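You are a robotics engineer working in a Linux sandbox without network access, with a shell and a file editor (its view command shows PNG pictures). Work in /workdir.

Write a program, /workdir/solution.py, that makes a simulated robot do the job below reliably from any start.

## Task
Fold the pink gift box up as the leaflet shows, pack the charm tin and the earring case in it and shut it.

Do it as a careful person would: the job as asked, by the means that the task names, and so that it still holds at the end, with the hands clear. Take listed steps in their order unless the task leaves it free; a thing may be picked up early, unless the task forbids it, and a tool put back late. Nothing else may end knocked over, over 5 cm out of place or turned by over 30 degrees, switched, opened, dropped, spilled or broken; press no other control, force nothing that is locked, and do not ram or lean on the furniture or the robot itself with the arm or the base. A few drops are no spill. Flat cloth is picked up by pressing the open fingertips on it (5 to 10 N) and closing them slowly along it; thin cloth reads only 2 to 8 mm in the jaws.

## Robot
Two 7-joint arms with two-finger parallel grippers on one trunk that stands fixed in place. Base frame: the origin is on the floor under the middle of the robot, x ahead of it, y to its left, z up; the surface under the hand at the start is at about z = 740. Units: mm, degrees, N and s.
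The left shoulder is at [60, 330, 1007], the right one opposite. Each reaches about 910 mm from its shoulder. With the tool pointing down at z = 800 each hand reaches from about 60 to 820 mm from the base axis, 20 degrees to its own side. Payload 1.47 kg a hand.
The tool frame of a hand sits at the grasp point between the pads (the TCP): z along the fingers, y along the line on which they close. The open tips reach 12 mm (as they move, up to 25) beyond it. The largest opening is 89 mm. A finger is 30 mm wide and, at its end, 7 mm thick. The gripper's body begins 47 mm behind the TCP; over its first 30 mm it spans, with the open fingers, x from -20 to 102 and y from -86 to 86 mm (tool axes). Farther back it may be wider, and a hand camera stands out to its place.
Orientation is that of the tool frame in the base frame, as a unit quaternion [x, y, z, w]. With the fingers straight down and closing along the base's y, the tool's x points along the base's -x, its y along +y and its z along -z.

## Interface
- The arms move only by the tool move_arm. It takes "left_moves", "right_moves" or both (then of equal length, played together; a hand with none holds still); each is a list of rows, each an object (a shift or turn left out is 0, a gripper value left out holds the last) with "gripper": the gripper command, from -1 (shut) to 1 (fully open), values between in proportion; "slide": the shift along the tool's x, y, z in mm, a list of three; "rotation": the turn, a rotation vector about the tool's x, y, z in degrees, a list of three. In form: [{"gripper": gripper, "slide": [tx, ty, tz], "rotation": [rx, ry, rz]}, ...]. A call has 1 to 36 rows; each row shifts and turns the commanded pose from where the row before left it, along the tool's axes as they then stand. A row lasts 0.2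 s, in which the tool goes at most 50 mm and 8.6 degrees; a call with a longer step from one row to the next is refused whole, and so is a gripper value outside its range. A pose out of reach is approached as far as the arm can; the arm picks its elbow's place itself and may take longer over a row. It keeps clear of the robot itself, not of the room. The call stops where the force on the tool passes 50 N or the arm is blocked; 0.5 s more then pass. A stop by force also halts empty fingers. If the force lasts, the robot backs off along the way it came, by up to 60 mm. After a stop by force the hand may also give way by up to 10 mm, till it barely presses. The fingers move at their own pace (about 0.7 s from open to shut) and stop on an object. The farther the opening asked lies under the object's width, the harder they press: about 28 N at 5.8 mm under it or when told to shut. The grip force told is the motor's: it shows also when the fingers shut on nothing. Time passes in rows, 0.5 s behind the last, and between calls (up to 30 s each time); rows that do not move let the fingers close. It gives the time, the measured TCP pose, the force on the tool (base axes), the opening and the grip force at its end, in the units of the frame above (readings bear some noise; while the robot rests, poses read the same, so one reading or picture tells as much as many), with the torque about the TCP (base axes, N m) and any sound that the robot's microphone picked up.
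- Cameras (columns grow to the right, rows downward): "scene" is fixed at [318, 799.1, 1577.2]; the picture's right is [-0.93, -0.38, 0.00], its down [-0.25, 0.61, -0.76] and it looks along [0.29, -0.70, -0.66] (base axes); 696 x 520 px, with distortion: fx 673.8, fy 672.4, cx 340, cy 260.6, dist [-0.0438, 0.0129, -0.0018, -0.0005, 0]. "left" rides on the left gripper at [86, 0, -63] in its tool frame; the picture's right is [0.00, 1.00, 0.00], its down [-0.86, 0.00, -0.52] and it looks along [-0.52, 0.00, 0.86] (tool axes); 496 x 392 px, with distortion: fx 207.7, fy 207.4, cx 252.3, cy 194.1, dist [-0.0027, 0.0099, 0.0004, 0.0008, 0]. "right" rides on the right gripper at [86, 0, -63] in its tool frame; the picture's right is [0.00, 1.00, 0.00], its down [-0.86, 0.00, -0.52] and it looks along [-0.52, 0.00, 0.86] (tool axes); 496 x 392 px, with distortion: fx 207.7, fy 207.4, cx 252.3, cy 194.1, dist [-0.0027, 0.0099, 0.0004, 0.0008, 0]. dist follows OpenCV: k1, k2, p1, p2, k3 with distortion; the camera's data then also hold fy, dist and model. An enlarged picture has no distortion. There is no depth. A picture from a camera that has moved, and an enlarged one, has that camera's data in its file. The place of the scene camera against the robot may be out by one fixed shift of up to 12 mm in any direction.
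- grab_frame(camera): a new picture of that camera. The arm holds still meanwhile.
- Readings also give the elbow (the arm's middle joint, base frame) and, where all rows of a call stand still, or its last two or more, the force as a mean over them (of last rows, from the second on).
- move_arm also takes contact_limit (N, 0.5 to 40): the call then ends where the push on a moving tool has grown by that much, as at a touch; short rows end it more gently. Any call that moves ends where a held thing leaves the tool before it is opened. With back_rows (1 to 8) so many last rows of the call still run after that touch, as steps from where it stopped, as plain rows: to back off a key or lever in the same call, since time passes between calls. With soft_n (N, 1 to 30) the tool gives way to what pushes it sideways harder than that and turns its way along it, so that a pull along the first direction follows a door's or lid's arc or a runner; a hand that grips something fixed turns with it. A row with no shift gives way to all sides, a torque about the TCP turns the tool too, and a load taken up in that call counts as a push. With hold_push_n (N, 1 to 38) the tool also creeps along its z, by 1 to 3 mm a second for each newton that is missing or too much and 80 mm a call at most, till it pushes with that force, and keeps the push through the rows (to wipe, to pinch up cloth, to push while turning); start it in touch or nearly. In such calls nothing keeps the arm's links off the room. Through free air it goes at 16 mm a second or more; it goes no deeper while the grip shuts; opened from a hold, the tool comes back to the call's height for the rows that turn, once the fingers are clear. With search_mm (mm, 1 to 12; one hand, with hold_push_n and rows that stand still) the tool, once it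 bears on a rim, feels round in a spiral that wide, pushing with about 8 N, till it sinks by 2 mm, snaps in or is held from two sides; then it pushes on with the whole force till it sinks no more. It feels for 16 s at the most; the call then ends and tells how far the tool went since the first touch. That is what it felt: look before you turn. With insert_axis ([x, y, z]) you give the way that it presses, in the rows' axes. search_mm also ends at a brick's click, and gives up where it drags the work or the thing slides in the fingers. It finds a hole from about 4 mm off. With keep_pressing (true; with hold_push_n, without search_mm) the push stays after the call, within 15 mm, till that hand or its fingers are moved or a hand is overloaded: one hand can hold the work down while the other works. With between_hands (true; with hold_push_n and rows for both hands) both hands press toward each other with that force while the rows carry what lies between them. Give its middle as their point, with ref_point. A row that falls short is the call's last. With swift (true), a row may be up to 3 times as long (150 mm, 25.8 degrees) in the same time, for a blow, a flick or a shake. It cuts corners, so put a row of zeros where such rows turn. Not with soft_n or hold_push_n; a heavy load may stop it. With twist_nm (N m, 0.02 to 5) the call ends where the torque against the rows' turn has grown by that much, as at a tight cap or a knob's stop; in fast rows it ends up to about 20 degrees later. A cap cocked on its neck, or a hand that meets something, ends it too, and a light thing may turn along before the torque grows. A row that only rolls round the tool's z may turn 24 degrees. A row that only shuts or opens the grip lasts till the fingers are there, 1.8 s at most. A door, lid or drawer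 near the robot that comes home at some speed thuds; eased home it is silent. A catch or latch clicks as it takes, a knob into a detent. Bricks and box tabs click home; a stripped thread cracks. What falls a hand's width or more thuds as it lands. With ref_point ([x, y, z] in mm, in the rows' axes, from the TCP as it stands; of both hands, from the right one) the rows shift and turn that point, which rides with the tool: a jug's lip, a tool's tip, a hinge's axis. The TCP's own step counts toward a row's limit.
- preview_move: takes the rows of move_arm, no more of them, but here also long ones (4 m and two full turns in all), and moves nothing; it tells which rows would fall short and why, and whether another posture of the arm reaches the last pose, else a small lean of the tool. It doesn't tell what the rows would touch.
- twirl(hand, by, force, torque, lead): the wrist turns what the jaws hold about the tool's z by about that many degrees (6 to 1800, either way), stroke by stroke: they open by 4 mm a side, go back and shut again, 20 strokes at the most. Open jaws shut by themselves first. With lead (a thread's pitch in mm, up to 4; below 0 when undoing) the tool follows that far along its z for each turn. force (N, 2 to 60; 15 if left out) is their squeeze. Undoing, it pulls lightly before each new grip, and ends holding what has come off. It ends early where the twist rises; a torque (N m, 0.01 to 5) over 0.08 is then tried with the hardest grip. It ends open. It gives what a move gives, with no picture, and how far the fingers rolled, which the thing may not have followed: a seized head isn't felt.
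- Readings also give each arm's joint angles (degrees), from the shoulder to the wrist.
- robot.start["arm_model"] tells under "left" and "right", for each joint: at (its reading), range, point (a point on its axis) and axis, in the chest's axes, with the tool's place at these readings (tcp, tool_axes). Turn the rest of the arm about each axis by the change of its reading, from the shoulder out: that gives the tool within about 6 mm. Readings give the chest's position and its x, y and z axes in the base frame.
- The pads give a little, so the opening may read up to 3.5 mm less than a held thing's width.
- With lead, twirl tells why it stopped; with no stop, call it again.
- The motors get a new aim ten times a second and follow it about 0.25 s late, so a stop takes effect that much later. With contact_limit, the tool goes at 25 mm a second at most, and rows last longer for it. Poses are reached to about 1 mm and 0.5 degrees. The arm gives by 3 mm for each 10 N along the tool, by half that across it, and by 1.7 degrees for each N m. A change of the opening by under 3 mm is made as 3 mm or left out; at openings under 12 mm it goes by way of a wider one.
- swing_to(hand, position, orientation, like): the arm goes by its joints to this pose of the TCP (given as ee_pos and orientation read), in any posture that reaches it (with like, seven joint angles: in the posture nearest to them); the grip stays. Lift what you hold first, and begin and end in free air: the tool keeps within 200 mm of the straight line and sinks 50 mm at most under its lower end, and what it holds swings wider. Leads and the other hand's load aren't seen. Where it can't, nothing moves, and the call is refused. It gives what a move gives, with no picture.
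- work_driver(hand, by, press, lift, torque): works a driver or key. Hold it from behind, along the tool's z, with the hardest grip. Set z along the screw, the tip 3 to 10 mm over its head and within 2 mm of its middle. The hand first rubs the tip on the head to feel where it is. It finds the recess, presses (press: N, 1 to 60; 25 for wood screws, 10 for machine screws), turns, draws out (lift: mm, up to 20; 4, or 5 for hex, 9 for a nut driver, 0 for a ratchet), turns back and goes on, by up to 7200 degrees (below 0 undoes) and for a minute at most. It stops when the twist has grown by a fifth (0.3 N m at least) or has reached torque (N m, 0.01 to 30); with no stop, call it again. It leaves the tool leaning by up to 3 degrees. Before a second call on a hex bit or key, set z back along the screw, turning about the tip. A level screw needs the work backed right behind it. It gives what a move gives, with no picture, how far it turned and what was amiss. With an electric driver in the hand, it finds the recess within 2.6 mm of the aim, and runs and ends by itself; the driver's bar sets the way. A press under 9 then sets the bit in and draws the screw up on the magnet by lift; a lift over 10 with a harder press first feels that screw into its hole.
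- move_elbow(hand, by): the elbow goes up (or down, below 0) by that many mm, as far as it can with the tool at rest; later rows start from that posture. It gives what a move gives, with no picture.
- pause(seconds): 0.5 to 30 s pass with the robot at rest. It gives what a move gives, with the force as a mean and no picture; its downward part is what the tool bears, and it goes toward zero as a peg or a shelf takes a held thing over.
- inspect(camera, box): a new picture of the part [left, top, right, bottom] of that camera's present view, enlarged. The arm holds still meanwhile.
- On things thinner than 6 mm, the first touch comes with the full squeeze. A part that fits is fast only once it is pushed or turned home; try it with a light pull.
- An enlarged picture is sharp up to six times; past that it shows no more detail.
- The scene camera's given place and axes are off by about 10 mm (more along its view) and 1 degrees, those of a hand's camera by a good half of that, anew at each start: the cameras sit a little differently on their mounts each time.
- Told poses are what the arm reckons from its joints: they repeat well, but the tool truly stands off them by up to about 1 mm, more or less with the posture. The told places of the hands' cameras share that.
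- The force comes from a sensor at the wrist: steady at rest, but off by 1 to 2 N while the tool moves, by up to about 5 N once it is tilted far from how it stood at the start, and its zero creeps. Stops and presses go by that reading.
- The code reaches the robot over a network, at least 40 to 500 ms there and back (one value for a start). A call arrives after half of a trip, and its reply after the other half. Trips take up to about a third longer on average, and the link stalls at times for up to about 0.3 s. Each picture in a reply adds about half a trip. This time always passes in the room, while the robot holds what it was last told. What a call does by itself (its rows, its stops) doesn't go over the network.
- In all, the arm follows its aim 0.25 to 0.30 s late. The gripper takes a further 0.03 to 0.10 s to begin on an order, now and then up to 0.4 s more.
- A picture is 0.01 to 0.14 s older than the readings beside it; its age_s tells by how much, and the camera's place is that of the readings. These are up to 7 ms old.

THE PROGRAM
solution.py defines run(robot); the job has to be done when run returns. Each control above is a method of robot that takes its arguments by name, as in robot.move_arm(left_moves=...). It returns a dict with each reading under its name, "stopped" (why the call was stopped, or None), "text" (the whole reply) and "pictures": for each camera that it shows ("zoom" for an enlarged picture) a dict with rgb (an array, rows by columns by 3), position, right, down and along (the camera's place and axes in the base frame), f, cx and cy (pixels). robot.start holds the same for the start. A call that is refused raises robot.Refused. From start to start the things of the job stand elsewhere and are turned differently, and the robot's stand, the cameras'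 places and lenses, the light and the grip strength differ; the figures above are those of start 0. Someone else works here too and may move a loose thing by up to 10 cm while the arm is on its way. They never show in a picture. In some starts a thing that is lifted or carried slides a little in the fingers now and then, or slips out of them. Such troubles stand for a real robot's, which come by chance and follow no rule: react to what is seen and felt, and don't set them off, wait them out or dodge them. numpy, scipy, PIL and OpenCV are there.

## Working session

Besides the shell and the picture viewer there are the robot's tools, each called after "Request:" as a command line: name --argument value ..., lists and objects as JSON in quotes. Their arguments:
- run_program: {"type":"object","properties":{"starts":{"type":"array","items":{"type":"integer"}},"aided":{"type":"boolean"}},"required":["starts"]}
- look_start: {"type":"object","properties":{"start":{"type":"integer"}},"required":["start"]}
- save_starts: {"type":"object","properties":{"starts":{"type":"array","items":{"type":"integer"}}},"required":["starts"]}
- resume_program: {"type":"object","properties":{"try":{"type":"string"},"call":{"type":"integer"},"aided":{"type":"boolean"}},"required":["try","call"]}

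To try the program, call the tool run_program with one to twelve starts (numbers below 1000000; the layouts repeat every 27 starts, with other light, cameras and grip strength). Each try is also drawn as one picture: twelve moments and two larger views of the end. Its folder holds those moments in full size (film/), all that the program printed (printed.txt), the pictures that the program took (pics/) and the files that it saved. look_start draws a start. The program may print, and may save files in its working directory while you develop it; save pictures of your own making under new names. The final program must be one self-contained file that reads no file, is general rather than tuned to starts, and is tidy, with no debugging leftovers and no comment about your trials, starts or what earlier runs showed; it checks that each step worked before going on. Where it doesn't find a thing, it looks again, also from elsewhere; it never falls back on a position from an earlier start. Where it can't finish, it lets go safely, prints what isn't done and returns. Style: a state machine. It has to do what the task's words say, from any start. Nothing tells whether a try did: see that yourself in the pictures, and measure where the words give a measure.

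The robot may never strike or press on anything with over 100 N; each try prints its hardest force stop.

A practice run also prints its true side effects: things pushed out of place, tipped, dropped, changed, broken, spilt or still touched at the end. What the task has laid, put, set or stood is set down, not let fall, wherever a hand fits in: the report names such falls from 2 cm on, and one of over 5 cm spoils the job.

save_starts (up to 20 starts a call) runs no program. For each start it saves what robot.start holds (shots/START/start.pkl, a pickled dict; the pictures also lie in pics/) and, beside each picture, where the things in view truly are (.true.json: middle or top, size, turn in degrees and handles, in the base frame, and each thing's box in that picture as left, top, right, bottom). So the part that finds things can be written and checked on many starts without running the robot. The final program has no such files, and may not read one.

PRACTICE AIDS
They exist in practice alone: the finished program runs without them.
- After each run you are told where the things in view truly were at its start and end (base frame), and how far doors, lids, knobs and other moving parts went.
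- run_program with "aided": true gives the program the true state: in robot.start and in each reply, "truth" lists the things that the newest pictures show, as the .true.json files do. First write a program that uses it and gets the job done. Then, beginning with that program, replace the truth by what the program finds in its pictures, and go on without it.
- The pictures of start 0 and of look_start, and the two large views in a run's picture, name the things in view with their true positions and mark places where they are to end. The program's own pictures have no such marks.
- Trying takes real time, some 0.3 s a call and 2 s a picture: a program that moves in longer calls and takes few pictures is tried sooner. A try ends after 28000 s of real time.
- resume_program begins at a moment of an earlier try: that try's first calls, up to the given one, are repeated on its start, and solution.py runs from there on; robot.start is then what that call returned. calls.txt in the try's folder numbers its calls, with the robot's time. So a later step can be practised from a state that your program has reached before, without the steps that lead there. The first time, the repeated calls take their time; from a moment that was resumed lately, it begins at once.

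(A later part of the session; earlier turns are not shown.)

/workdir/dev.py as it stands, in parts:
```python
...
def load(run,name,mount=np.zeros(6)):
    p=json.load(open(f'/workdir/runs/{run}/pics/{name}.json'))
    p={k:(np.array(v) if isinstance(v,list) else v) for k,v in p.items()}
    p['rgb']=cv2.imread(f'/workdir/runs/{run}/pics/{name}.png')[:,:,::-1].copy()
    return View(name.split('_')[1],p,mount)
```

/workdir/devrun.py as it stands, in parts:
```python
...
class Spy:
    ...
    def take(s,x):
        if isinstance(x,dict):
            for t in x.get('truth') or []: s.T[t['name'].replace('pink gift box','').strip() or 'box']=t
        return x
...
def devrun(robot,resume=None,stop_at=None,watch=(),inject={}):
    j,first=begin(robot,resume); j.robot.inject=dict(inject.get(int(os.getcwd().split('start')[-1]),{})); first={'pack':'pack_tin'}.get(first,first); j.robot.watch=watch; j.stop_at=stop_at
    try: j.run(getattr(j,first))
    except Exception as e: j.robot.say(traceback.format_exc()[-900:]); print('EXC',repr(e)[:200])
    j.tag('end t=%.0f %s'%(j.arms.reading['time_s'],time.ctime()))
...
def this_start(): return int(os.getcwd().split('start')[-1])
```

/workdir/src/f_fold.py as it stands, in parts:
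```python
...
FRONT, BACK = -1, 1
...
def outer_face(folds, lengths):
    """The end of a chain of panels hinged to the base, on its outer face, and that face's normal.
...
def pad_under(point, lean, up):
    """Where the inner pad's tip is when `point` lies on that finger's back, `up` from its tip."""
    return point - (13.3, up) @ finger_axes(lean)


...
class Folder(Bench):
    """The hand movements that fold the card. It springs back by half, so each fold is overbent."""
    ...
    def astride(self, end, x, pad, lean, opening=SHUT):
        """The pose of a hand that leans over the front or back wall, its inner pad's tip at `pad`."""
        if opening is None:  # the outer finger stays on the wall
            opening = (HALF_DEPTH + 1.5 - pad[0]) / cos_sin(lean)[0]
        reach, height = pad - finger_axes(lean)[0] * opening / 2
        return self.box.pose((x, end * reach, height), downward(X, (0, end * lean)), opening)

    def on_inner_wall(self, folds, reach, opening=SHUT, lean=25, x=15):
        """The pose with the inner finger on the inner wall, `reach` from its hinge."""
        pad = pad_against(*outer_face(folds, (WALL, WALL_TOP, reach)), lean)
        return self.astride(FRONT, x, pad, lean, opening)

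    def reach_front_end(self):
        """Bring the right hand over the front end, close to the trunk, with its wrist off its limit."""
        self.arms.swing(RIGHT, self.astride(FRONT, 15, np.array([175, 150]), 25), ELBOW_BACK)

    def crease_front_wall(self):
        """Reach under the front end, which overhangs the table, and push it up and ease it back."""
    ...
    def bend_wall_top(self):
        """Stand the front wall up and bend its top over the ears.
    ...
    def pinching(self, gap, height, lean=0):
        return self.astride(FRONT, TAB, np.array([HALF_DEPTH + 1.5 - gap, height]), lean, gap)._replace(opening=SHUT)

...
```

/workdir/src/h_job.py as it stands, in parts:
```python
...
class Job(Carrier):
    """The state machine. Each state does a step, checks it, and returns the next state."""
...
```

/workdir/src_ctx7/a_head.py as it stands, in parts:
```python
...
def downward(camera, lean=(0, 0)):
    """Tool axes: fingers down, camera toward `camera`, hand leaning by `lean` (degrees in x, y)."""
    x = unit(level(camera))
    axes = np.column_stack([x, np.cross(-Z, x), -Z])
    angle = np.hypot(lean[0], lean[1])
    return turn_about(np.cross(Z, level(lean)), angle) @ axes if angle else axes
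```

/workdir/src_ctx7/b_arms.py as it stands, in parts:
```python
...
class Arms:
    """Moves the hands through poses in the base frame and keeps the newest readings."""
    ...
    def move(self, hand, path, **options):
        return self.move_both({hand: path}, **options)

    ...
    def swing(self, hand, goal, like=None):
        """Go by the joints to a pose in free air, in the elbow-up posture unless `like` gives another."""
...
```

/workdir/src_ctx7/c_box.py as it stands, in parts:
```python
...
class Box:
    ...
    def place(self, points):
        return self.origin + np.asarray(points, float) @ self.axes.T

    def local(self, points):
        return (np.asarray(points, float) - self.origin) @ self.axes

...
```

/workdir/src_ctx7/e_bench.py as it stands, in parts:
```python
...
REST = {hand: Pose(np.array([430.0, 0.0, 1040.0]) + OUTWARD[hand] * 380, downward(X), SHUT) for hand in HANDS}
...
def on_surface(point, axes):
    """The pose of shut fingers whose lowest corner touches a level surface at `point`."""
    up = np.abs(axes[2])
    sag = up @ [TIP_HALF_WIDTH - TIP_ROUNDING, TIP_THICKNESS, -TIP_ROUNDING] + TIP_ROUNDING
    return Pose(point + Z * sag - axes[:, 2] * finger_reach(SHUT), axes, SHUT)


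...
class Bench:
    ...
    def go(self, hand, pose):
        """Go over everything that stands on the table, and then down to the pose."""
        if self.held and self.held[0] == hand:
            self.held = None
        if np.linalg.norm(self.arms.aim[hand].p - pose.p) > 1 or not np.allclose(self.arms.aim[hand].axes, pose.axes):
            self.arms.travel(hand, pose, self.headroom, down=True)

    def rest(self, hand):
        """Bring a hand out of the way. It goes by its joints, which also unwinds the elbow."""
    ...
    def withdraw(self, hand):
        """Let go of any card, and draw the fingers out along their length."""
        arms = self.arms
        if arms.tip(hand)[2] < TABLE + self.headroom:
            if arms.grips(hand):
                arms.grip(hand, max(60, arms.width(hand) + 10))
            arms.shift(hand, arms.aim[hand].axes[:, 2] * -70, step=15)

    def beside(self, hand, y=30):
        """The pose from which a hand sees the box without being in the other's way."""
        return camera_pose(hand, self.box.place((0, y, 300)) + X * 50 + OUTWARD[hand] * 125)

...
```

```bash
cd /workdir; S() { sed -E 's/ (FW|WT|IW|RS|LS|RFE|LFE|RBE|LBE)=(8[5-9]|9[0-4])\/(8[5-9]|9[0-4])//g; s/array//g; s/\[ +/[/g; s/ +/ /g' | cut -c1-${1:-230}; }; declare -f S > sfun.sh; sed -n '/== fold_ears/,$p' logs/069.txt | S 200 | head -24; awk '$1>=160 && $1<=180 && $2=="r"' jl/069.txt; echo; sed -n '/== raise_back_wall/,$p' logs/067.txt | S 250
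```

```text
163 == fold_ears -> roll_front_wall | true [446.0, -3.0, 742.0] -87.0 err[-0.8 -0.5] 0.4 RS=72/72 RFE=77/79 LS=72/73 LFE=78/79
167 press r[124. 18.7 192.3] F[-0.2 -0.1 0.2] oF[-1.3 -4.1 20.2] w0.0 | true [446.0, -3.0, 741.0] -87.0 err[-0.8 -0.5] 0.4 RS=72/72 RFE=77/79 LS=72/73 LFE=78/79
168 look 0.85 | true [446.0, -3.0, 741.0] -87.0 err[-0.6 -0.1] 0.4 RS=72/72 RFE=77/79 LS=72/73 LFE=78/79
170 . g20 r[15.5 -198.6 9.6] F[-0.2 0.1 0.4] oF[-1.1 -3.7 20.3] w0.0 | true [447.0, -3.0, 741.0] -87.0 err[-0.7 -1.1] 0.4 RS=72/72 RFE=77/79 LS=72/73 LFE=78/79
171 . g20 r[15.1 -178.5 -35.6] F[-0.7 0.1 0.4] oF[-0.8 -3.6 20.3] w0.0 | true [447.0, -3.0, 741.0] -87.0 err[-0.7 -1.1] 0.4 RS=72/72 RFE=77/79 LS=72/73 LFE=78/79
172 . g21 r[15.7 -68.8 84.7] F[0.3 -1.2 0.3] oF[-0.7 -2.8 19.6] w0.0 | true [447.0, -4.0, 741.0] -87.0 err[-1.7 -1.1] 0.4 FW=89/0 WT=7/0 IW=6/0 RS=69/72 RFE=89/79 LS=70/73 LFE=89/79
173 . g21 r[15.8 -155.9 33.5] F[-0.2 0.2 -0.2] oF[-0.5 -2.7 19.1] w0.0 | true [447.0, -4.0, 741.0] -87.0 err[-1.7 -1.1] 0.4 FW=42/0 RS=69/72 RFE=77/79 LS=70/73 LFE=79/79
173 crease_front_wall r[15.8 -155.9 33.5] F[-0.2 0.2 -0.2] oF[-0.5 -2.7 19.1] w0.0 | true [447.0, -4.0, 741.0] -87.0 err[-1.7 -1.1] 0.4 FW=42/0 RS=69/72 RFE=77/79 LS=70/73 LFE=79/79
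176 bear_on_back_ears l[2.2 65.4 35.6] F[0.4 -0. 10.5] oF[-0.1 -0.2 0.2] w77.6 | true [446.0, -3.0, 741.0] -86.0 err[-0.6 -0.1] -0.6 FW=37/45 RS=92/72 RFE=88/79 LS=92/73 LFE=88/79
178 bend_wall_top r[45.1 -41.5 45.1] F[0.8 -1.2 3.5] oF[0.5 -0.1 8.3] w58.4 | true [446.0, -3.0, 741.0] -86.0 err[-0.6 -0.1] -0.6 FW=90/45 WT=68/0 IW=19/0 RS=92/72 RFE=90/79 LS=92/73 LFE=90/79
179 stop stopped in row 7 (right hand): the held thing left the tool;
180 stop stopped in row 13 (right hand): the held thing left the tool
183 pinch_inner_wall r[44. -62.5 9.6] F[-0.6 3. 2. ] oF[0.4 -0.4 6.3] w9.1 | true [447.0, -2.0, 741.0] -87.0 err[0.3 -1.2] 0.4 FW=90/50 WT=70/40 IW=110/55 RS=92/72 RFE=90/79 LS=92/73 LFE=90/79 LBE=99/
193 !! heard: click, click
197 press_tabs_home l[-50.9 -63.8 62.2] F[-0.3 0.3 0.2] oF[0.1 -0.1 -0.2] w0.0 | true [445.0, -2.0, 742.0] -87.0 err[0.4 0.8] 0.4 FW=90/50 WT=94/40 IW=86/55 RS=91/72 RFE=90/79 LS=91/73 LFE=90/79
200 look 0.96 | true [445.0, -2.0, 742.0] -87.0 err[-1.3 -0.4] 0.4
200 == roll_front_wall -> fold_wings | true [445.0, -2.0, 742.0] -87.0 err[-1.3 -0.4] 0.4
200 end t=457 Sun Dec 27 19:42:38 2026 | true [445.0, -2.0, 742.0] -87.0 err[-1.3 -0.4] 0.4
160 r 89 25 -62 133 37 40 86 | 110 -184 1261 | stand_sides<fold_ears<run
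162 r 153 22 -126 137 15 40 18 | 9 -257 1291 | go<look<fold_ears
164 r 153 22 -126 137 15 40 18 | 8 -257 1291 | go<hold<roll_front_wall
169 r 2 -54 66 154 39 45 123 | -165 -288 1198 | reach_front_end<roll_front_wall<run
170 r -17 -40 105 158 56 16 125 | -115 -225 1224 | go<crease_front_wall<roll_front_wall
171 r -43 -37 129 153 66 3 114 | -61 -163 1222 | crease_front_wall<roll_front_wall<run
172 r -34 -37 92 147 44 23 109 | -59 -186 1239 | crease_front_wall<roll_front_wall<run
173 r -21 -40 99 156 53 18 118 | -101 -212 1228 | crease_front_wall<roll_front_wall<run
177 r -28 -35 86 153 44 20 108 | -61 -207 1250 | bend_wall_top<roll_front_wall<run
178 r -55 -29 109 148 45 9 104 | 9 -172 1254 | bend_wall_top<roll_front_wall<run
179 r -66 -28 113 141 42 25 100 | 41 -170 1258 | pinch_inner_wall<roll_front_wall<run
180 r -78 -30 119 133 43 40 96 | 71 -158 1250 | pinch_inner_wall<roll_front_wall<run

252 == raise_back_wall -> pack_tin | true [503.0, -23.0, 741.0] 0.0 err[-1.1 -1.7] 0.7 BW=36/34 LID=4/5 F=63/61 RW=90/90 LW=90/89
259 take[('charm', ([550.1, 377. ]), 4.0, [553.0, 377.0, 749.0]), ('earri', ([506.3, -398.7]), 2.1, [505.0, -395.0, 748.0])] l[52.6 401. 4.4] F[-0.9 1. 0.4] oF[-0.6 -0.5 0.5] w50.0 | true [503.0, -23.0, 741.0] 0.0 err[-1.1 -1.7] 0.7 BW=35/34 LID=4/5 
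264 offset_in_hand[-2.4 -0. -0. ] l[165.8 -0.8 71.3] F[-0.8 0.6 -0.4] oF[-0.5 -0.3 0.5] w50.0 | true [503.0, -23.0, 741.0] 0.0 err[-1.1 -1.7] 0.7 BW=35/34 LID=4/5 F=63/61 RW=90/90 LW=90/89
267 stop stopped in row 7 (left hand): the force on the tool changed 
269 set_down[('charm', ([543. , -22.2]), inf, [545.0, -23.0, 751.0]), ('earri', ([506.3, -398.7]), 2.1, [505.0, -395.0, 748.0])] l[40.9 2.1 81.3] F[-0.7 0.9 0.2] oF[-0.8 -0.3 0.5] w72.4 | true [503.0, -23.0, 741.0] 0.0 err[-1.1 -1.7] 0.7 BW=35/34 LID
272 look 0.96 | true [503.0, -23.0, 741.0] 0.0 err[-0.4 -1.9] 0.7 BW=35/33 LID=4/3 F=63/68 RW=90/89 LW=90/84
272 pack_tin TROUBLE the charm tin does not lie in the box | true [503.0, -23.0, 741.0] 0.0 err[-0.4 -1.9] 0.7 BW=35/33 LID=4/3 F=63/68 RW=90/89 LW=90/84
277 look 0.94 | true [503.0, -23.0, 741.0] 0.0 err[-1. -3.3] 0.7 BW=35/31 LID=4/3 F=63/70 RW=90/89 LW=90/81
277 recover | true [503.0, -23.0, 741.0] 0.0 err[-1. -3.3] 0.7 BW=35/31 LID=4/3 F=63/70 RW=90/89 LW=90/81
285 search | true [503.0, -23.0, 741.0] 0.0 err[-1. -3.3] 0.7 BW=35/31 LID=4/3 F=63/70 RW=90/89 LW=90/81
290 take[('earri', ([506.3, -398.7]), 2.1, [505.0, -395.0, 748.0]), ('charm', ([542.2, -21.2]), 5.2, [545.0, -23.0, 751.0])] l[39.4 5.6 6.8] F[-0.6 0.8 0.2] oF[-0.8 -0.3 0.1] w50.0 | true [503.0, -23.0, 741.0] 0.0 err[-1. -3.3] 0.7 BW=35/31 LID=4/3 F
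292 offset_in_hand[-0.8 0.5 -0. ] l[39.4 5.4 70.9] F[-0.5 0.8 -0.2] oF[-0.9 -0.3 0.1] w50.0 | true [503.0, -23.0, 741.0] 0.0 err[-1. -3.3] 0.7 BW=35/31 LID=4/3 F=63/70 RW=90/89 LW=90/81
295 stop stopped in row 7 (left hand): the force on the tool changed 
297 set_down[('earri', ([506.3, -398.7]), 2.1, [505.0, -395.0, 748.0]), ('charm', ([540.6, -23. ]), inf, [545.0, -24.0, 751.0])] l[38.6 2.8 81.7] F[-0.4 0.8 0.1] oF[-0.9 -0.3 0.2] w72.8 | true [503.0, -23.0, 741.0] 0.0 err[-1. -3.3] 0.7 BW=35/31 LID=
300 look 0.96 | true [503.0, -23.0, 741.0] 0.0 err[-0.9 -2.6] 0.7 BW=35/32 LID=4/3 F=63/69 RW=90/89 LW=90/82
300 == pack_tin -> pack_case | true [503.0, -23.0, 741.0] 0.0 err[-0.9 -2.6] 0.7 BW=35/32 LID=4/3 F=63/69 RW=90/89 LW=90/82
307 take[('earri', ([505.6, -395.1]), 3.5, [506.0, -394.0, 749.0]), ('charm', ([542. , -23.6]), 5.3, [545.0, -24.0, 751.0])] r[-1. -369.4 4. ] F[-1. -0.3 0.2] oF[-0.4 0.8 0.2] w45.1 | true [503.0, -23.0, 741.0] 0.0 err[-0.9 -2.6] 0.7 BW=35/32 LID=4/3
311 offset_in_hand[-0. -0. 0.] r[-31.4 -139.6 69.6] F[-1.3 -0.4 -0.2] oF[-0.7 0.7 0.1] w45.1 | true [503.0, -23.0, 741.0] 0.0 err[-0.9 -2.6] 0.7 BW=35/32 LID=4/3 F=63/69 RW=90/89 LW=90/82
314 stop stopped in row 7 (right hand): the force on the tool changed
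316 set_down[('earri', ([471.5, -23.4]), inf, [471.0, -23.0, 751.0]), ('charm', ([542. , -23.6]), 5.3, [545.0, -24.0, 751.0])] r[-30.8 2.6 81.2] F[-0.9 -0.4 0.2] oF[-0.6 0.6 0.1] w67.9 | true [503.0, -23.0, 741.0] 0.0 err[-0.9 -2.6] 0.7 BW=35/32 LID=
319 look 0.96 | true [503.0, -23.0, 741.0] 0.0 err[0.2 -0.9] 0.4 BW=35/34 LID=4/3 F=63/69 RW=90/91 LW=90/88
319 == pack_case -> shut_lid | true [503.0, -23.0, 741.0] 0.0 err[0.2 -0.9] 0.4 BW=35/34 LID=4/3 F=63/69 RW=90/91 LW=90/88
324 press r[-1.3 -72.6 49.2] F[-4.4 -1.9 23.1] oF[-0.5 1. -0. ] w0.0 | true [503.0, -23.0, 741.0] 0.0 err[0.2 -0.9] 0.4 BW=35/34 LID=4/3 F=63/69 RW=90/91 LW=90/88
325 look 0.94 | true [503.0, -23.0, 741.0] 0.0 err[-0.8 -3.1] 0.7 BW=35/29 LID=4/3 F=63/74 RW=90/89 LW=90/84
326 . g21 l[-0.7 228.4 24.3] F[-0.4 0.9 0.3] oF[-4. -1.8 23.1] w0.0 | true [503.0, -23.0, 741.0] 0.0 err[-0.8 -3.1] 0.7 BW=35/29 LID=4/3 F=63/74 RW=90/89 LW=90/84
327 . g22 l[-0.9 30.7 92.6] F[-0.9 1.1 2. ] oF[-3.5 -1.5 22.6] w0.0 | true [503.0, -23.0, 741.0] 0.0 err[-0.8 -3.1] 0.7 BW=90/29 LID=44/3 F=63/74 RW=90/89 LW=90/84
328 . g2 l[0.1 46.3 61.3] F[-0.6 4.3 1.1] oF[-3.5 -2.4 22.1] w64.0 | true [503.0, -23.0, 742.0] 0.0 err[-0.8 -3.1] 0.7 BW=90/29 LID=57/3 F=63/74 RW=90/89 LW=90/84
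328 lower_lid l[0.1 46.3 61.3] F[-0.6 4.3 1.1] oF[-3.5 -2.4 22.1] w64.0 | true [503.0, -23.0, 742.0] 0.0 err[-0.8 -3.1] 0.7 BW=90/29 LID=57/3 F=63/74 RW=90/89 LW=90/84
329 . g15 r[0.4 -80.9 116.9] F[-0.4 -0.4 0. ] oF[-0.8 1.3 1.5] w0.0 | true [503.0, -26.0, 741.0] 0.0 err[-0.7 -0.1] 0.7 BW=90/29 LID=56/3 F=63/74 RW=90/89 LW=90/84
330 . g21 l[0.1 42.7 51.5] F[-1.6 2.8 2.4] oF[-0.4 -2.8 0. ] w72.8 | true [504.0, -25.0, 741.0] 1.0 err[-1.7 -1.1] -0.3 BW=88/29 LID=67/3 F=106/74 RW=90/89 LW=90/84
331 . g21 l[0.3 40.5 48.8] F[-0.9 2.7 3.3] oF[-0.4 -2.8 0.2] w68.9 | true [504.0, -25.0, 741.0] 1.0 err[-1.7 -1.1] -0.3 BW=90/29 LID=74/3 F=102/74 RW=90/89 LW=90/84
332 . g14 r[0.4 -97.7 66.8] F[-0.6 -0.4 0.2] oF[-0.6 1.4 2.6] w0.0 | true [504.0, -25.0, 741.0] 1.0 err[-1.7 -1.1] -0.3 BW=90/29 LID=74/3 F=98/74 RW=90/89 LW=90/84
333 . g1 l[-0.4 39.7 44.9] F[-0.5 0.8 1.4] oF[-0.6 -0.3 0.2] w61.9 | true [504.0, -29.0, 741.0] 1.0 err[-1.7 2.9] -0.3 BW=87/29 LID=90/3 F=89/74 RW=90/89 LW=90/84
334 . g0 l[-1. 45.9 104.1] F[-0.7 0.9 -0.2] oF[-0.7 -0.3 0.1] w61.9 | true [504.0, -29.0, 741.0] 1.0 err[-1.7 2.9] -0.3 BW=87/29 LID=90/3 F=89/74 RW=90/89 LW=90/84
334 tuck_flap l[-1. 45.9 104.1] F[-0.7 0.9 -0.2] oF[-0.7 -0.3 0.1] w61.9 | true [504.0, -29.0, 741.0] 1.0 err[-1.7 2.9] -0.3 BW=87/29 LID=90/3 F=89/74 RW=90/89 LW=90/84
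338 look 0.91 | true [504.0, -29.0, 741.0] 1.0 err[-3.4 -1.5] 0.4 BW=87/87 LID=90/90 F=89/87 RW=90/89 LW=90/85
340 == shut_lid -> END | true [504.0, -29.0, 741.0] 1.0 err[-3.4 -1.5] 0.4 BW=87/87 LID=90/90 F=89/87 RW=90/89 LW=90/85
340 end t=804 Sun Dec 27 19:52:30 2026 | true [504.0, -29.0, 741.0] 1.0 err[-3.4 -1.5] 0.4 BW=87/87 LID=90/90 F=89/87 RW=90/89 LW=90/85
```

```bash
cd /workdir; cat > exp1.py <<'E'
exec(open('/workdir/devrun.py').read())
def setup(robot):
    import pickle
    spy=Spy(robot); spy.name='x'; spy.logname='/workdir/exp.txt'; open(spy.logname,'w').close()
    spy.start=dict(robot.start); spy.start.update(robot.pause(seconds=0.5))
    spy.start['arm_model']=pickle.load(open('/workdir/shots/16/start.pkl','rb'))['arm_model']
    j=Job(spy); spy.job=j
    g=robot.grab_frame(camera='right'); spy.take(g); b=spy.T['box']
    j.box=Box(b['centre'][0],b['centre'][1],b['yaw']); print(b['centre'],b['yaw'])
    call=j.arms._call
    def c(control,**k):
        r=call(control,**k)
        print(control,len(k.get('right_moves',[])),'tip',j.box.local(j.arms.tip('right')),'J',np.round(r['right_joint angles']),'E',np.round(r['right_elbow']),'F',r['right_ft_force'],(r['stopped'] or '')[:150],[l[:200] for l in r['text'].split('\n') if 'out of reach' in l])
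        return r
    j.arms._call=c
    return j
E
cat > solution.py <<'E'
exec(open('/workdir/exp1.py').read())
def run(robot):
    j=setup(robot)
    for i in range(2):
        j.reach_front_end()
        try: j.crease_front_wall(); break
        except Trouble as e: print(e)
        j.withdraw('right'); j.rest('right')
E
```

```text
(no output)
```

Request:
resume_program --try "065_start232" --call 162 --aided true

```text
start 232: the program ran to its end; ended at 414 s after 15 calls; force stops 0; side effects: set box is still touched; picture: runs/067_start232/film.png
truly, at the start (base frame, mm): pink gift box middle [497.0, 69.0, 741.0], turned 81.0 degrees; charm tin middle [507.0, 309.0, 748.0], turned 31.0 degrees; pink gift box inside top [495.0, 70.0, 743.0], turned 81.0 degrees; earring case middle [503.0, -259.0, 748.0], turned -161.0 degrees; pink gift box right back ear middle [424.0, 190.0, 741.0], turned to 0.0 degrees (shut 90.0, open 0.0); pink gift box right lid wing middle [332.0, 193.0, 741.0], turned to 0.0 degrees (shut 90.0, open 0.0); pink gift box left side middle [480.0, -36.0, 741.0], turned to -0.0 degrees (shut 90.0, open 0.0); pink gift box right side middle [514.0, 175.0, 741.0], turned to -0.0 degrees (shut 90.0, open 0.0); pink gift box left back ear middle [389.0, -21.0, 741.0], turned to 0.0 degrees (shut 90.0, open 0.0); pink gift box back wall middle [406.0, 84.0, 741.0], turned to -0.0 degrees (shut 90.0, open 0.0); pink gift box lid middle [320.0, 98.0, 741.0], turned to -0.0 degrees (shut 90.0, open 0.0); pink gift box left front ear middle [571.0, -51.0, 741.0], turned to -0.0 degrees (shut 90.0, open 0.0); pink gift box lid flap middle [239.0, 111.0, 741.0], turned to -0.0 degrees (shut 90.0, open 0.0);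 pink gift box left lid wing middle [302.0, 4.0, 741.0], turned to 0.0 degrees (shut 90.0, open 0.0); pink gift box right front ear middle [605.0, 160.0, 741.0], turned to -0.0 degrees (shut 90.0, open 0.0); pink gift box front wall middle [588.0, 55.0, 741.0], turned to -0.0 degrees (shut 90.0, open 0.0)
truly, at the end (base frame, mm): pink gift box middle [450.0, -5.0, 741.0], turned -85.0 degrees; charm tin middle [552.0, 379.0, 748.0], turned 30.0 degrees; pink gift box inside top [452.0, -5.0, 743.0], turned -85.0 degrees; earring case middle [505.0, -337.0, 748.0], turned -161.0 degrees; pink gift box left side middle [443.0, 84.0, 766.0], turned to 71.7 degrees (shut 90.0, open 0.0); pink gift box left back ear middle [508.0, 62.0, 775.0], turned to 90.2 degrees (shut 90.0, open 0.0); pink gift box left front ear middle [377.0, 51.0, 775.0], turned to 79.4 degrees (shut 90.0, open 0.0); pink gift box back wall middle [542.0, 3.0, 742.0], turned to 0.1 degrees (shut 90.0, open 0.0); pink gift box front wall middle [360.0, -13.0, 751.0], turned to 21.6 degrees (shut 90.0, open 0.0); pink gift box right back ear middle [519.0, -62.0, 775.0], turned to 90.1 degrees (shut 90.0, open 0.0); pink gift box right side middle [458.0, -94.0, 766.0], turned to 71.9 degrees (shut 90.0, open 0.0); pink gift box right front ear middle [387.0, -73.0, 775.0], turned to 78.9 degrees (shut 90.0, open 0.0); pink gift box wall top middle [333.0, -15.0, 762.0], turned to 0.5 degrees (shut 90.0, open 0.0); pink gift box inner wall middle [307.0, -17.0, 773.0], turned to 0.7 degrees (shut 90.0, open 0.0); pink gift box left lid wing middle [624.0, 106.0, 742.0], turned to 0.4 degrees (shut 90.0, open 0.0); pink gift box lid middle [629.0, 10.0, 742.0], turned to -0.1 degrees (shut 90.0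, open 0.0)
truly, parts that move: pink gift box right back ear turns from 90 (shut) to 0 (open) degrees: 0 at the start, -2.3 to 172 on the way, 90.1 at the end; pink gift box right lid wing turns from 90 (shut) to 0 (open) degrees: 0 at the start, 0 to 0.3 on the way, 0.3 at the end; pink gift box left side turns from 90 (shut) to 0 (open) degrees: -0 at the start, -0 to 135.6 on the way, 71.7 at the end; pink gift box right side turns from 90 (shut) to 0 (open) degrees: -0 at the start, -0.1 to 135.6 on the way, 71.9 at the end; pink gift box left back ear turns from 90 (shut) to 0 (open) degrees: 0 at the start, -2.3 to 172 on the way, 90.2 at the end; pink gift box back wall turns from 90 (shut) to 0 (open) degrees: -0 at the start, -0.1 to 0.2 on the way, 0.1 at the end; pink gift box lid turns from 90 (shut) to 0 (open) degrees: -0 at the start, -0.1 to 0.1 on the way, -0.1 at the end; pink gift box left front ear turns from 90 (shut) to 0 (open) degrees: -0 at the start, -2.3 to 153.8 on the way, 79.4 at the end
[447.0, -6.0, 741.0] -85.0
swing_to 0 tip [  15.  -175.4  150.3] J [  2. -56.  65. 155.  41.  46. 118.] E [-171. -292. 1191.] F [-0.1, 0.1, 0.4]  []
move_arm 7 tip [  15.3 -200.     9.7] J [-12. -50. 103. 158.  72.  24. 111.] E [-154. -230. 1188.] F [-0.5, 0.1, 0.1]  []
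move_arm 3 tip [  15.2 -179.3  -35.8] J [-25. -59. 115. 152.  92.  26.  96.] E [-158. -177. 1140.] F [0.0, 0.3, 0.3]  []
move_arm 21 tip [  15.4 -125.3   67.4] J [-22. -68.  89. 151.  76.  46.  95.] E [-172. -179. 1118.] F [-1.3, -0.5, -0.8]  ["right hand out of reach, approached as far as the arm can: row 14 (row 14: the arm would meet the robot's body; short by 9.0 mm and 0.0 degrees)"]
a pose is out of reach
move_arm 7 tip [  15.5 -154.1  131. ] J [-12. -71.  74. 153.  63.  55. 102.] E [-197. -226. 1116.] F [-0.2, 0.3, 0.2]  []
move_arm 3 tip [  15.1 -154.7  150. ] J [-12. -72.  71. 151.  60.  58. 102.] E [-198. -226. 1114.] F [-0.1, 0.1, -0.3]  []
swing_to 0 tip [371.7 -49.9 275.8] J [ -8. -21.   0. 125.  -0.  75.  -8.] E [   7. -323. 1300.] F [-0.1, 0.4, 0.1]  []
swing_to 0 tip [  15.4 -175.5  150.1] J [  2. -56.  65. 155.  41.  46. 118.] E [-171. -292. 1191.] F [-0.4, -0.2, 0.6]  []
move_arm 7 tip [  15.  -199.1    9.7] J [-13. -50. 104. 158.  72.  24. 112.] E [-155. -229. 1186.] F [-0.2, 0.2, 0.1]  []
move_arm 3 tip [  15.2 -183.9  -36.1] J [-24. -59. 116. 152.  92.  26.  98.] E [-161. -182. 1140.] F [-0.4, 0.3, 0.0] stopped in row 3 (right hand): the force on the tool changed by as much as was asked; the commanded pose now lies on the row's line, as far along as t []
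the front end does not overhang the table
move_arm 7 tip [  14.7 -213.5   27.7] J [ -4. -58.  96. 159.  71.  34. 114.] E [-188. -263. 1157.] F [-0.1, -0.1, -0.2]  []
move_arm 6 tip [  15.  -212.5  151.2] J [  4. -73.  67. 156.  52.  60. 115.] E [-217. -301. 1113.] F [0.0, 0.1, 0.1]  []
swing_to 0 tip [371.8 -50.  275.3] J [ -7. -20.  -0. 125.  -0.  75.  -8.] E [   7. -323. 1300.] F [0.0, 0.0, 0.2]  []
```

```bash
cd /workdir; cat > t13.py <<'E'
import glob,kin,numpy as np
for f in sorted(glob.glob('/workdir/src/[a-z]_*.py')): exec(open(f).read())
np.set_printoptions(precision=0,suppress=True,linewidth=200)
a=kin.Arm('right'); print(np.degrees(a.lim).T)
F=Folder.__new__(Folder)
def manifold(pose,q0):
    out=[]
    q,ok=a.ik(pose.p,pose.axes,np.radians(q0))
    for sgn in (1,-1):
        qq=q.copy(); last=None
        for i in range(400):
            p,R,P,A=a.fk(qq); J=np.vstack([np.cross(A,p-P).T/300,A.T]); n=np.linalg.svd(J)[2][-1]
            if last is None: n=n*sgn
            elif n@last<0: n=-n
            last=n
            q2,ok=a.ik(pose.p,pose.axes,qq+n*0.03)
            if not ok or np.linalg.norm(q2-qq)<0.005: break
            qq=q2; E=a.fk(qq)[2][3]
            out.append((np.degrees(np.arctan2(E[0]-90,E[2]-990)),np.degrees(qq),E))
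    return out
for b in (Box(447,-6,-85),):
    F.box=b
    under=lambda angle,up,gap=(0,0):F.astride(FRONT,15,pad_under(outer_face((angle,angle/12,angle/12),(WALL,WALL_TOP,INNER_WALL))[0],25,up)+gap,25)
    for name,pose in (('start',F.astride(FRONT,15,np.array([175,150]),25)),('deep',under(0,33,(25,0))),('mid',under(45,23)),('pinch',F.pinching(10,8))):
        m=manifold(pose,[-12,-50,103,158,72,24,111]); print(name)
        for t in range(-55,60,14):
            c=min(m,key=lambda r:abs(r[0]-t))
            if abs(c[0]-t)<4: print('  ',t,c[1],c[2])
E
python t13.py
```

```text
[[-175. -116. -175.   -3. -175.  -95. -175.]
 [ 175.  118.  175.  181.  175.  178.  175.]]
start
   -55 [  0. -59.  67. 155.  45.  48. 115.] [-181. -282. 1175.]
   -41 [ 12. -44.  56. 157.  22.  38. 132.] [-126. -325. 1240.]
   -27 [ 31. -32.  35. 158.  -6.  36. 153.] [ -58. -365. 1278.]
   -13 [ 62. -26.   2. 156. -32.  41. 172.] [  19. -402. 1293.]
deep
   -55 [-23. -54. 117. 153.  89.  22. 101.] [-154. -190. 1159.]
   -41 [-32. -42. 124. 154.  80.   8. 104.] [-100. -177. 1207.]
   -27 [-44. -30. 130. 160.  42.  -3. 133.] [ -39. -179. 1244.]
mid
   -55 [-19. -57.  92. 153.  71.  35. 100.] [-157. -199. 1163.]
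   -41 [-19. -42.  92. 156.  56.  23. 110.] [-110. -215. 1223.]
   -27 [-17. -28.  85. 159.  23.  13. 133.] [ -52. -241. 1268.]
   -13 [ -6. -14.  63. 158. -32.  15. 173.] [  19. -278. 1297.]
pinch
   -55 [-61. -75.  93. 131.  81.  78.  74.] [ -33.  -56. 1078.]
   -41 [-62. -66.  97. 131.  76.  70.  76.] [ -23.  -67. 1119.]
   -27 [-64. -54. 101. 132.  68.  59.  79.] [  -3.  -88. 1169.]
   -13 [-69. -39. 110. 134.  55.  46.  86.] [  36. -128. 1225.]
   1 [-88. -21. 130. 137.  30.  33. 103.] [  95. -192. 1269.]
   15 [-143.  -13.  183.  138.   -1.   29.  126.] [ 152. -258. 1281.]
```

```bash
cd /workdir; cat > exp2.py <<'E'
exec(open('/workdir/devrun.py').read())
def trial(j,pose,variant,f):
    a=j.arms; j.box=Box(*pose); rec=[]
    call=Arms._call
    def c(control,**k):
        r=call(a,control,**k)
        if 'right_moves' in k or k.get('hand')=='right': rec.append((r['right_joint angles'],r['right_elbow'],r['time_s']))
        return r
    hover=on_surface(j.box.place((-48,20,25)),j.box.axes@downward(-X,(-15,0)))
    res='ok'
    try:
        j.go(LEFT,hover); j.go(RIGHT,j.beside(RIGHT))
        a._call=c
        variant(j)
        j.bend_wall_top()
        steps = (25, 45, 18), (40, 45, 12), (55, 45.5, 5), (66, 46.5, 0), (74, 48.5, 0)
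        a.move(RIGHT,[j.on_inner_wall((90,80,i),r,None,l,TAB) for i,r,l in steps for _ in range(4)])
    except (Trouble,j.robot.Refused) as e: res=str(e)[:30]+' '+a.reading['text'].split('out of reach')[-1][30:110].replace('\n',' ')
    a.__dict__.pop('_call',None)
    J=np.array([r[0] for r in rec]); E=np.array([r[1] for r in rec])
    print(pose,res,'Ez',E[:,2].round().astype(int).tolist(),'J6',J[:,5].round().astype(int).tolist(),'J7max',abs(J[:,6]).max(),'J3max',abs(J[:,2]).max(),'t %.0f'%(rec[-1][2]-rec[0][2]),file=f,flush=True)
    j.withdraw(RIGHT); j.rest(RIGHT)
def v0(j): j.reach_front_end(); j.crease_front_wall()
def v1(j):
    j.arms.swing(RIGHT,j.astride(FRONT,15,np.array([175,150]),25),[12,-44,56,157,22,38,132]); j.crease_front_wall()
def v2(j):
    j.arms.swing(RIGHT,j.astride(FRONT,15,np.array([175,150]),25),[22,-37,45,157,8,36,143]); j.crease_front_wall()
POSES=[(447,-6,-85),(440,0,-90),(435,-12,-82),(455,-15,-82),(435,15,-82),(435,-12,-98),(435,15,-98),(455,0,-95),(470,0,-85),(490,0,-90),(490,-15,-82),(515,0,-96)]
def main(robot,variants):
    s=this_start(); j=Job(robot); f=open(f'/workdir/exp_{s}.txt','w')
    for h in HANDS: j.arms.swing(h,REST[h])
    for p in POSES: trial(j,p,variants[s],f)
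E
cat > solution.py <<'E'
exec(open('/workdir/exp2.py').read())
def run(robot): main(robot,{22:v0,49:v1,76:v2})
E
python - <<'E'
import json
for c in ('scene',):
    for t in json.load(open('/workdir/shots/22/pics/000_scene.true.json'))['things']:
        if t['name'] in('pink gift box','charm tin','earring case'): print(t['name'],t['centre'],t['yaw'])
E
```

```text
pink gift box [579.0, 7.0, 741.0] -118.0
charm tin [659.0, 333.0, 748.0] 169.0
earring case [596.0, -252.0, 748.0] 14.0
```

Request:
run_program --starts '[22,49,76]' --aided true

```text
start 22: the program ran to its end; ended at 441 s after 148 calls; force stops 0; side effects: none; picture: runs/068_start22/film.png
truly, at the start (base frame, mm): pink gift box middle [579.0, 7.0, 741.0], turned -118.0 degrees; charm tin middle [659.0, 333.0, 748.0], turned 169.0 degrees; pink gift box inside top [581.0, 6.0, 743.0], turned -118.0 degrees; earring case middle [596.0, -252.0, 748.0], turned 14.0 degrees; pink gift box right side middle [530.0, -88.0, 741.0], turned to -0.0 degrees (shut 90.0, open 0.0); pink gift box right back ear middle [611.0, -131.0, 741.0], turned to 0.0 degrees (shut 90.0, open 0.0); pink gift box right front ear middle [448.0, -45.0, 741.0], turned to -0.0 degrees (shut 90.0, open 0.0); pink gift box right lid wing middle [696.0, -163.0, 741.0], turned to 0.0 degrees (shut 90.0, open 0.0); pink gift box back wall middle [661.0, -36.0, 741.0], turned to -0.0 degrees (shut 90.0, open 0.0); pink gift box lid middle [738.0, -76.0, 741.0], turned to -0.0 degrees (shut 90.0, open 0.0); pink gift box front wall middle [498.0, 49.0, 741.0], turned to -0.0 degrees (shut 90.0, open 0.0); pink gift box wall top middle [472.0, 63.0, 741.0], turned to -0.0 degrees (shut 90.0, open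 0.0); pink gift box inner wall middle [447.0, 76.0, 741.0], turned to -0.0 degrees (shut 90.0, open 0.0); pink gift box lid flap middle [811.0, -115.0, 741.0], turned to 0.0 degrees (shut 90.0, open 0.0); pink gift box left side middle [629.0, 102.0, 741.0], turned to -0.0 degrees (shut 90.0, open 0.0); pink gift box left back ear middle [710.0, 59.0, 741.0], turned to 0.0 degrees (shut 90.0, open 0.0)
truly, at the end (base frame, mm): pink gift box middle [579.0, 7.0, 741.0], turned -118.0 degrees; charm tin middle [659.0, 333.0, 748.0], turned 169.0 degrees; pink gift box inside top [581.0, 6.0, 743.0], turned -118.0 degrees; earring case middle [596.0, -252.0, 748.0], turned 14.0 degrees; pink gift box front wall middle [498.0, 49.0, 741.0], turned to -0.0 degrees (shut 90.0, open 0.0); pink gift box wall top middle [472.0, 63.0, 741.0], turned to -0.0 degrees (shut 90.0, open 0.0); pink gift box left front ear middle [547.0, 144.0, 741.0], turned to -0.0 degrees (shut 90.0, open 0.0); pink gift box inner wall middle [447.0, 76.0, 741.0], turned to -0.0 degrees (shut 90.0, open 0.0); pink gift box left side middle [629.0, 102.0, 741.0], turned to -0.0 degrees (shut 90.0, open 0.0); pink gift box right front ear middle [448.0, -45.0, 741.0], turned to -0.0 degrees (shut 90.0, open 0.0); pink gift box right side middle [530.0, -88.0, 741.0], turned to -0.0 degrees (shut 90.0, open 0.0); pink gift box back wall middle [661.0, -36.0, 741.0], turned to -0.0 degrees (shut 90.0, open 0.0); pink gift box left back ear middle [710.0, 59.0, 741.0], turned to 0.0 degrees (shut 90.0, open 0.0); pink gift box right back ear middle [611.0, -131.0, 741.0], turned to 0.0 degrees (shut 90.0, open 0.0); pink gift box lid middle [738.0, -76.0, 741.0], turned to -0.0 degrees (shut 90.0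, open 0.0); pink gift box left lid wing middle [785.0, 7.0, 741.0], turned to 0.0 degrees (shut 90.0, open 0.0)
truly, parts that move: pink gift box right side turns from 90 (shut) to 0 (open) degrees: -0 at the start, -0 to -0 on the way, -0 at the end; pink gift box right back ear turns from 90 (shut) to 0 (open) degrees: 0 at the start, 0 to 0 on the way, 0 at the end; pink gift box right front ear turns from 90 (shut) to 0 (open) degrees: -0 at the start, -0 to -0 on the way, -0 at the end; pink gift box right lid wing turns from 90 (shut) to 0 (open) degrees: 0 at the start, 0 to 0 on the way, 0 at the end; pink gift box back wall turns from 90 (shut) to 0 (open) degrees: -0 at the start, -0 to -0 on the way, -0 at the end; pink gift box lid turns from 90 (shut) to 0 (open) degrees: -0 at the start, -0 to -0 on the way, -0 at the end; pink gift box front wall turns from 90 (shut) to 0 (open) degrees: -0 at the start, -0 to -0 on the way, -0 at the end; pink gift box wall top turns from 90 (shut) to 0 (open) degrees: -0 at the start, -0 to -0 on the way, -0 at the end

start 49: the program ran to its end; ended at 427 s after 147 calls; force stops 0; side effects: none; picture: runs/068_start49/film.png
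truly, at the start (base frame, mm): pink gift box middle [579.0, 7.0, 741.0], turned -118.0 degrees; charm tin middle [659.0, 333.0, 748.0], turned 169.0 degrees; pink gift box inside top [581.0, 6.0, 743.0], turned -118.0 degrees; earring case middle [596.0, -252.0, 748.0], turned 14.0 degrees; pink gift box inner wall middle [447.0, 76.0, 741.0], turned to -0.0 degrees (shut 90.0, open 0.0); pink gift box wall top middle [472.0, 63.0, 741.0], turned to -0.0 degrees (shut 90.0, open 0.0); pink gift box left front ear middle [547.0, 144.0, 741.0], turned to -0.0 degrees (shut 90.0, open 0.0); pink gift box front wall middle [498.0, 49.0, 741.0], turned to -0.0 degrees (shut 90.0, open 0.0); pink gift box right front ear middle [448.0, -45.0, 741.0], turned to -0.0 degrees (shut 90.0, open 0.0); pink gift box right side middle [530.0, -88.0, 741.0], turned to -0.0 degrees (shut 90.0, open 0.0); pink gift box right back ear middle [611.0, -131.0, 741.0], turned to 0.0 degrees (shut 90.0, open 0.0); pink gift box left side middle [629.0, 102.0, 741.0], turned to -0.0 degrees (shut 90.0, open 0.0); pink gift box back wall middle [661.0, -36.0, 741.0], turned to -0.0 degrees (shut 90.0, open 0.0); pink gift box right lid wing middle [696.0, -163.0, 741.0], turned to 0.0 degrees (shut 90.0, open 0.0); pink gift box left back ear middle [710.0, 59.0, 741.0], turned to 0.0 degrees (shut 90.0, open 0.0); pink gift box lid middle [738.0, -76.0, 741.0], turned to -0.0 degrees (shut 90.0, open 0.0)
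truly, at the end (base frame, mm): pink gift box middle [579.0, 7.0, 741.0], turned -118.0 degrees; charm tin middle [659.0, 333.0, 748.0], turned 169.0 degrees; pink gift box inside top [581.0, 6.0, 743.0], turned -118.0 degrees; earring case middle [596.0, -252.0, 748.0], turned 14.0 degrees; pink gift box front wall middle [498.0, 49.0, 741.0], turned to -0.0 degrees (shut 90.0, open 0.0); pink gift box wall top middle [472.0, 63.0, 741.0], turned to -0.0 degrees (shut 90.0, open 0.0); pink gift box left front ear middle [547.0, 144.0, 741.0], turned to -0.0 degrees (shut 90.0, open 0.0); pink gift box inner wall middle [447.0, 76.0, 741.0], turned to -0.0 degrees (shut 90.0, open 0.0); pink gift box left side middle [629.0, 102.0, 741.0], turned to -0.0 degrees (shut 90.0, open 0.0); pink gift box right front ear middle [448.0, -45.0, 741.0], turned to -0.0 degrees (shut 90.0, open 0.0); pink gift box right side middle [530.0, -88.0, 741.0], turned to -0.0 degrees (shut 90.0, open 0.0); pink gift box back wall middle [661.0, -36.0, 741.0], turned to -0.0 degrees (shut 90.0, open 0.0); pink gift box left back ear middle [710.0, 59.0, 741.0], turned to 0.0 degrees (shut 90.0, open 0.0); pink gift box right back ear middle [611.0, -131.0, 741.0], turned to 0.0 degrees (shut 90.0, open 0.0); pink gift box lid middle [738.0, -76.0, 741.0], turned to -0.0 degrees (shut 90.0, open 0.0); pink gift box left lid wing middle [785.0, 7.0, 741.0], turned to 0.0 degrees (shut 90.0, open 0.0)
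truly, parts that move: pink gift box inner wall turns from 90 (shut) to 0 (open) degrees: -0 at the start, -0 to -0 on the way, -0 at the end; pink gift box wall top turns from 90 (shut) to 0 (open) degrees: -0 at the start, -0 to -0 on the way, -0 at the end; pink gift box left front ear turns from 90 (shut) to 0 (open) degrees: -0 at the start, -0 to -0 on the way, -0 at the end; pink gift box front wall turns from 90 (shut) to 0 (open) degrees: -0 at the start, -0 to -0 on the way, -0 at the end; pink gift box right front ear turns from 90 (shut) to 0 (open) degrees: -0 at the start, -0 to -0 on the way, -0 at the end; pink gift box right side turns from 90 (shut) to 0 (open) degrees: -0 at the start, -0 to -0 on the way, -0 at the end; pink gift box right back ear turns from 90 (shut) to 0 (open) degrees: 0 at the start, 0 to 0 on the way, 0 at the end; pink gift box left side turns from 90 (shut) to 0 (open) degrees: -0 at the start, -0 to -0 on the way, -0 at the end

start 76: the program ran to its end; ended at 430 s after 147 calls; force stops 0; side effects: none; picture: runs/068_start76/film.png
truly, at the start (base frame, mm): pink gift box middle [579.0, 7.0, 741.0], turned -118.0 degrees; charm tin middle [659.0, 333.0, 748.0], turned 169.0 degrees; pink gift box inside top [581.0, 6.0, 743.0], turned -118.0 degrees; earring case middle [596.0, -252.0, 748.0], turned 14.0 degrees; pink gift box right front ear middle [448.0, -45.0, 741.0], turned to -0.0 degrees (shut 90.0, open 0.0); pink gift box right side middle [530.0, -88.0, 741.0], turned to -0.0 degrees (shut 90.0, open 0.0); pink gift box right back ear middle [611.0, -131.0, 741.0], turned to 0.0 degrees (shut 90.0, open 0.0); pink gift box front wall middle [498.0, 49.0, 741.0], turned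 to -0.0 degrees (shut 90.0, open 0.0); pink gift box wall top middle [472.0, 63.0, 741.0], turned to -0.0 degrees (shut 90.0, open 0.0); pink gift box inner wall middle [447.0, 76.0, 741.0], turned to -0.0 degrees (shut 90.0, open 0.0); pink gift box back wall middle [661.0, -36.0, 741.0], turned to -0.0 degrees (shut 90.0, open 0.0); pink gift box right lid wing middle [696.0, -163.0, 741.0], turned to 0.0 degrees (shut 90.0, open 0.0); pink gift box left front ear middle [547.0, 144.0, 741.0], turned to -0.0 degrees (shut 90.0, open 0.0); pink gift box left side middle [629.0, 102.0, 741.0], turned to -0.0 degrees (shut 90.0, open 0.0); pink gift box lid middle [738.0, -76.0, 741.0], turned to -0.0 degrees (shut 90.0, open 0.0); pink gift box left back ear middle [710.0, 59.0, 741.0], turned to 0.0 degrees (shut 90.0, open 0.0)
truly, at the end (base frame, mm): pink gift box middle [579.0, 7.0, 741.0], turned -118.0 degrees; charm tin middle [659.0, 333.0, 748.0], turned 169.0 degrees; earring case middle [596.0, -252.0, 748.0], turned 14.0 degrees; pink gift box front wall middle [498.0, 49.0, 741.0], turned to -0.0 degrees (shut 90.0, open 0.0); pink gift box wall top middle [472.0, 63.0, 741.0], turned to -0.0 degrees (shut 90.0, open 0.0); pink gift box inner wall middle [447.0, 76.0, 741.0], turned to -0.0 degrees (shut 90.0, open 0.0); pink gift box left front ear middle [547.0, 144.0, 741.0], turned to -0.0 degrees (shut 90.0, open 0.0); pink gift box left side middle [629.0, 102.0, 741.0], turned to -0.0 degrees (shut 90.0, open 0.0); pink gift box right front ear middle [448.0, -45.0, 741.0], turned to -0.0 degrees (shut 90.0, open 0.0); pink gift box right side middle [530.0, -88.0, 741.0], turned to -0.0 degrees (shut 90.0, open 0.0); pink gift box back wall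 middle [661.0, -36.0, 741.0], turned to -0.0 degrees (shut 90.0, open 0.0); pink gift box left back ear middle [710.0, 59.0, 741.0], turned to 0.0 degrees (shut 90.0, open 0.0); pink gift box right back ear middle [611.0, -131.0, 741.0], turned to 0.0 degrees (shut 90.0, open 0.0); pink gift box lid middle [738.0, -76.0, 741.0], turned to -0.0 degrees (shut 90.0, open 0.0); pink gift box left lid wing middle [785.0, 7.0, 741.0], turned to 0.0 degrees (shut 90.0, open 0.0); pink gift box right lid wing middle [696.0, -163.0, 741.0], turned to 0.0 degrees (shut 90.0, open 0.0)
truly, parts that move: pink gift box right front ear turns from 90 (shut) to 0 (open) degrees: -0 at the start, -0 to -0 on the way, -0 at the end; pink gift box right side turns from 90 (shut) to 0 (open) degrees: -0 at the start, -0 to -0 on the way, -0 at the end; pink gift box right back ear turns from 90 (shut) to 0 (open) degrees: 0 at the start, 0 to 0 on the way, 0 at the end; pink gift box front wall turns from 90 (shut) to 0 (open) degrees: -0 at the start, -0 to -0 on the way, -0 at the end; pink gift box wall top turns from 90 (shut) to 0 (open) degrees: -0 at the start, -0 to -0 on the way, -0 at the end; pink gift box inner wall turns from 90 (shut) to 0 (open) degrees: -0 at the start, -0 to -0 on the way, -0 at the end; pink gift box back wall turns from 90 (shut) to 0 (open) degrees: -0 at the start, -0 to -0 on the way, -0 at the end; pink gift box right lid wing turns from 90 (shut) to 0 (open) degrees: 0 at the start, 0 to 0 on the way, 0 at the end
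```

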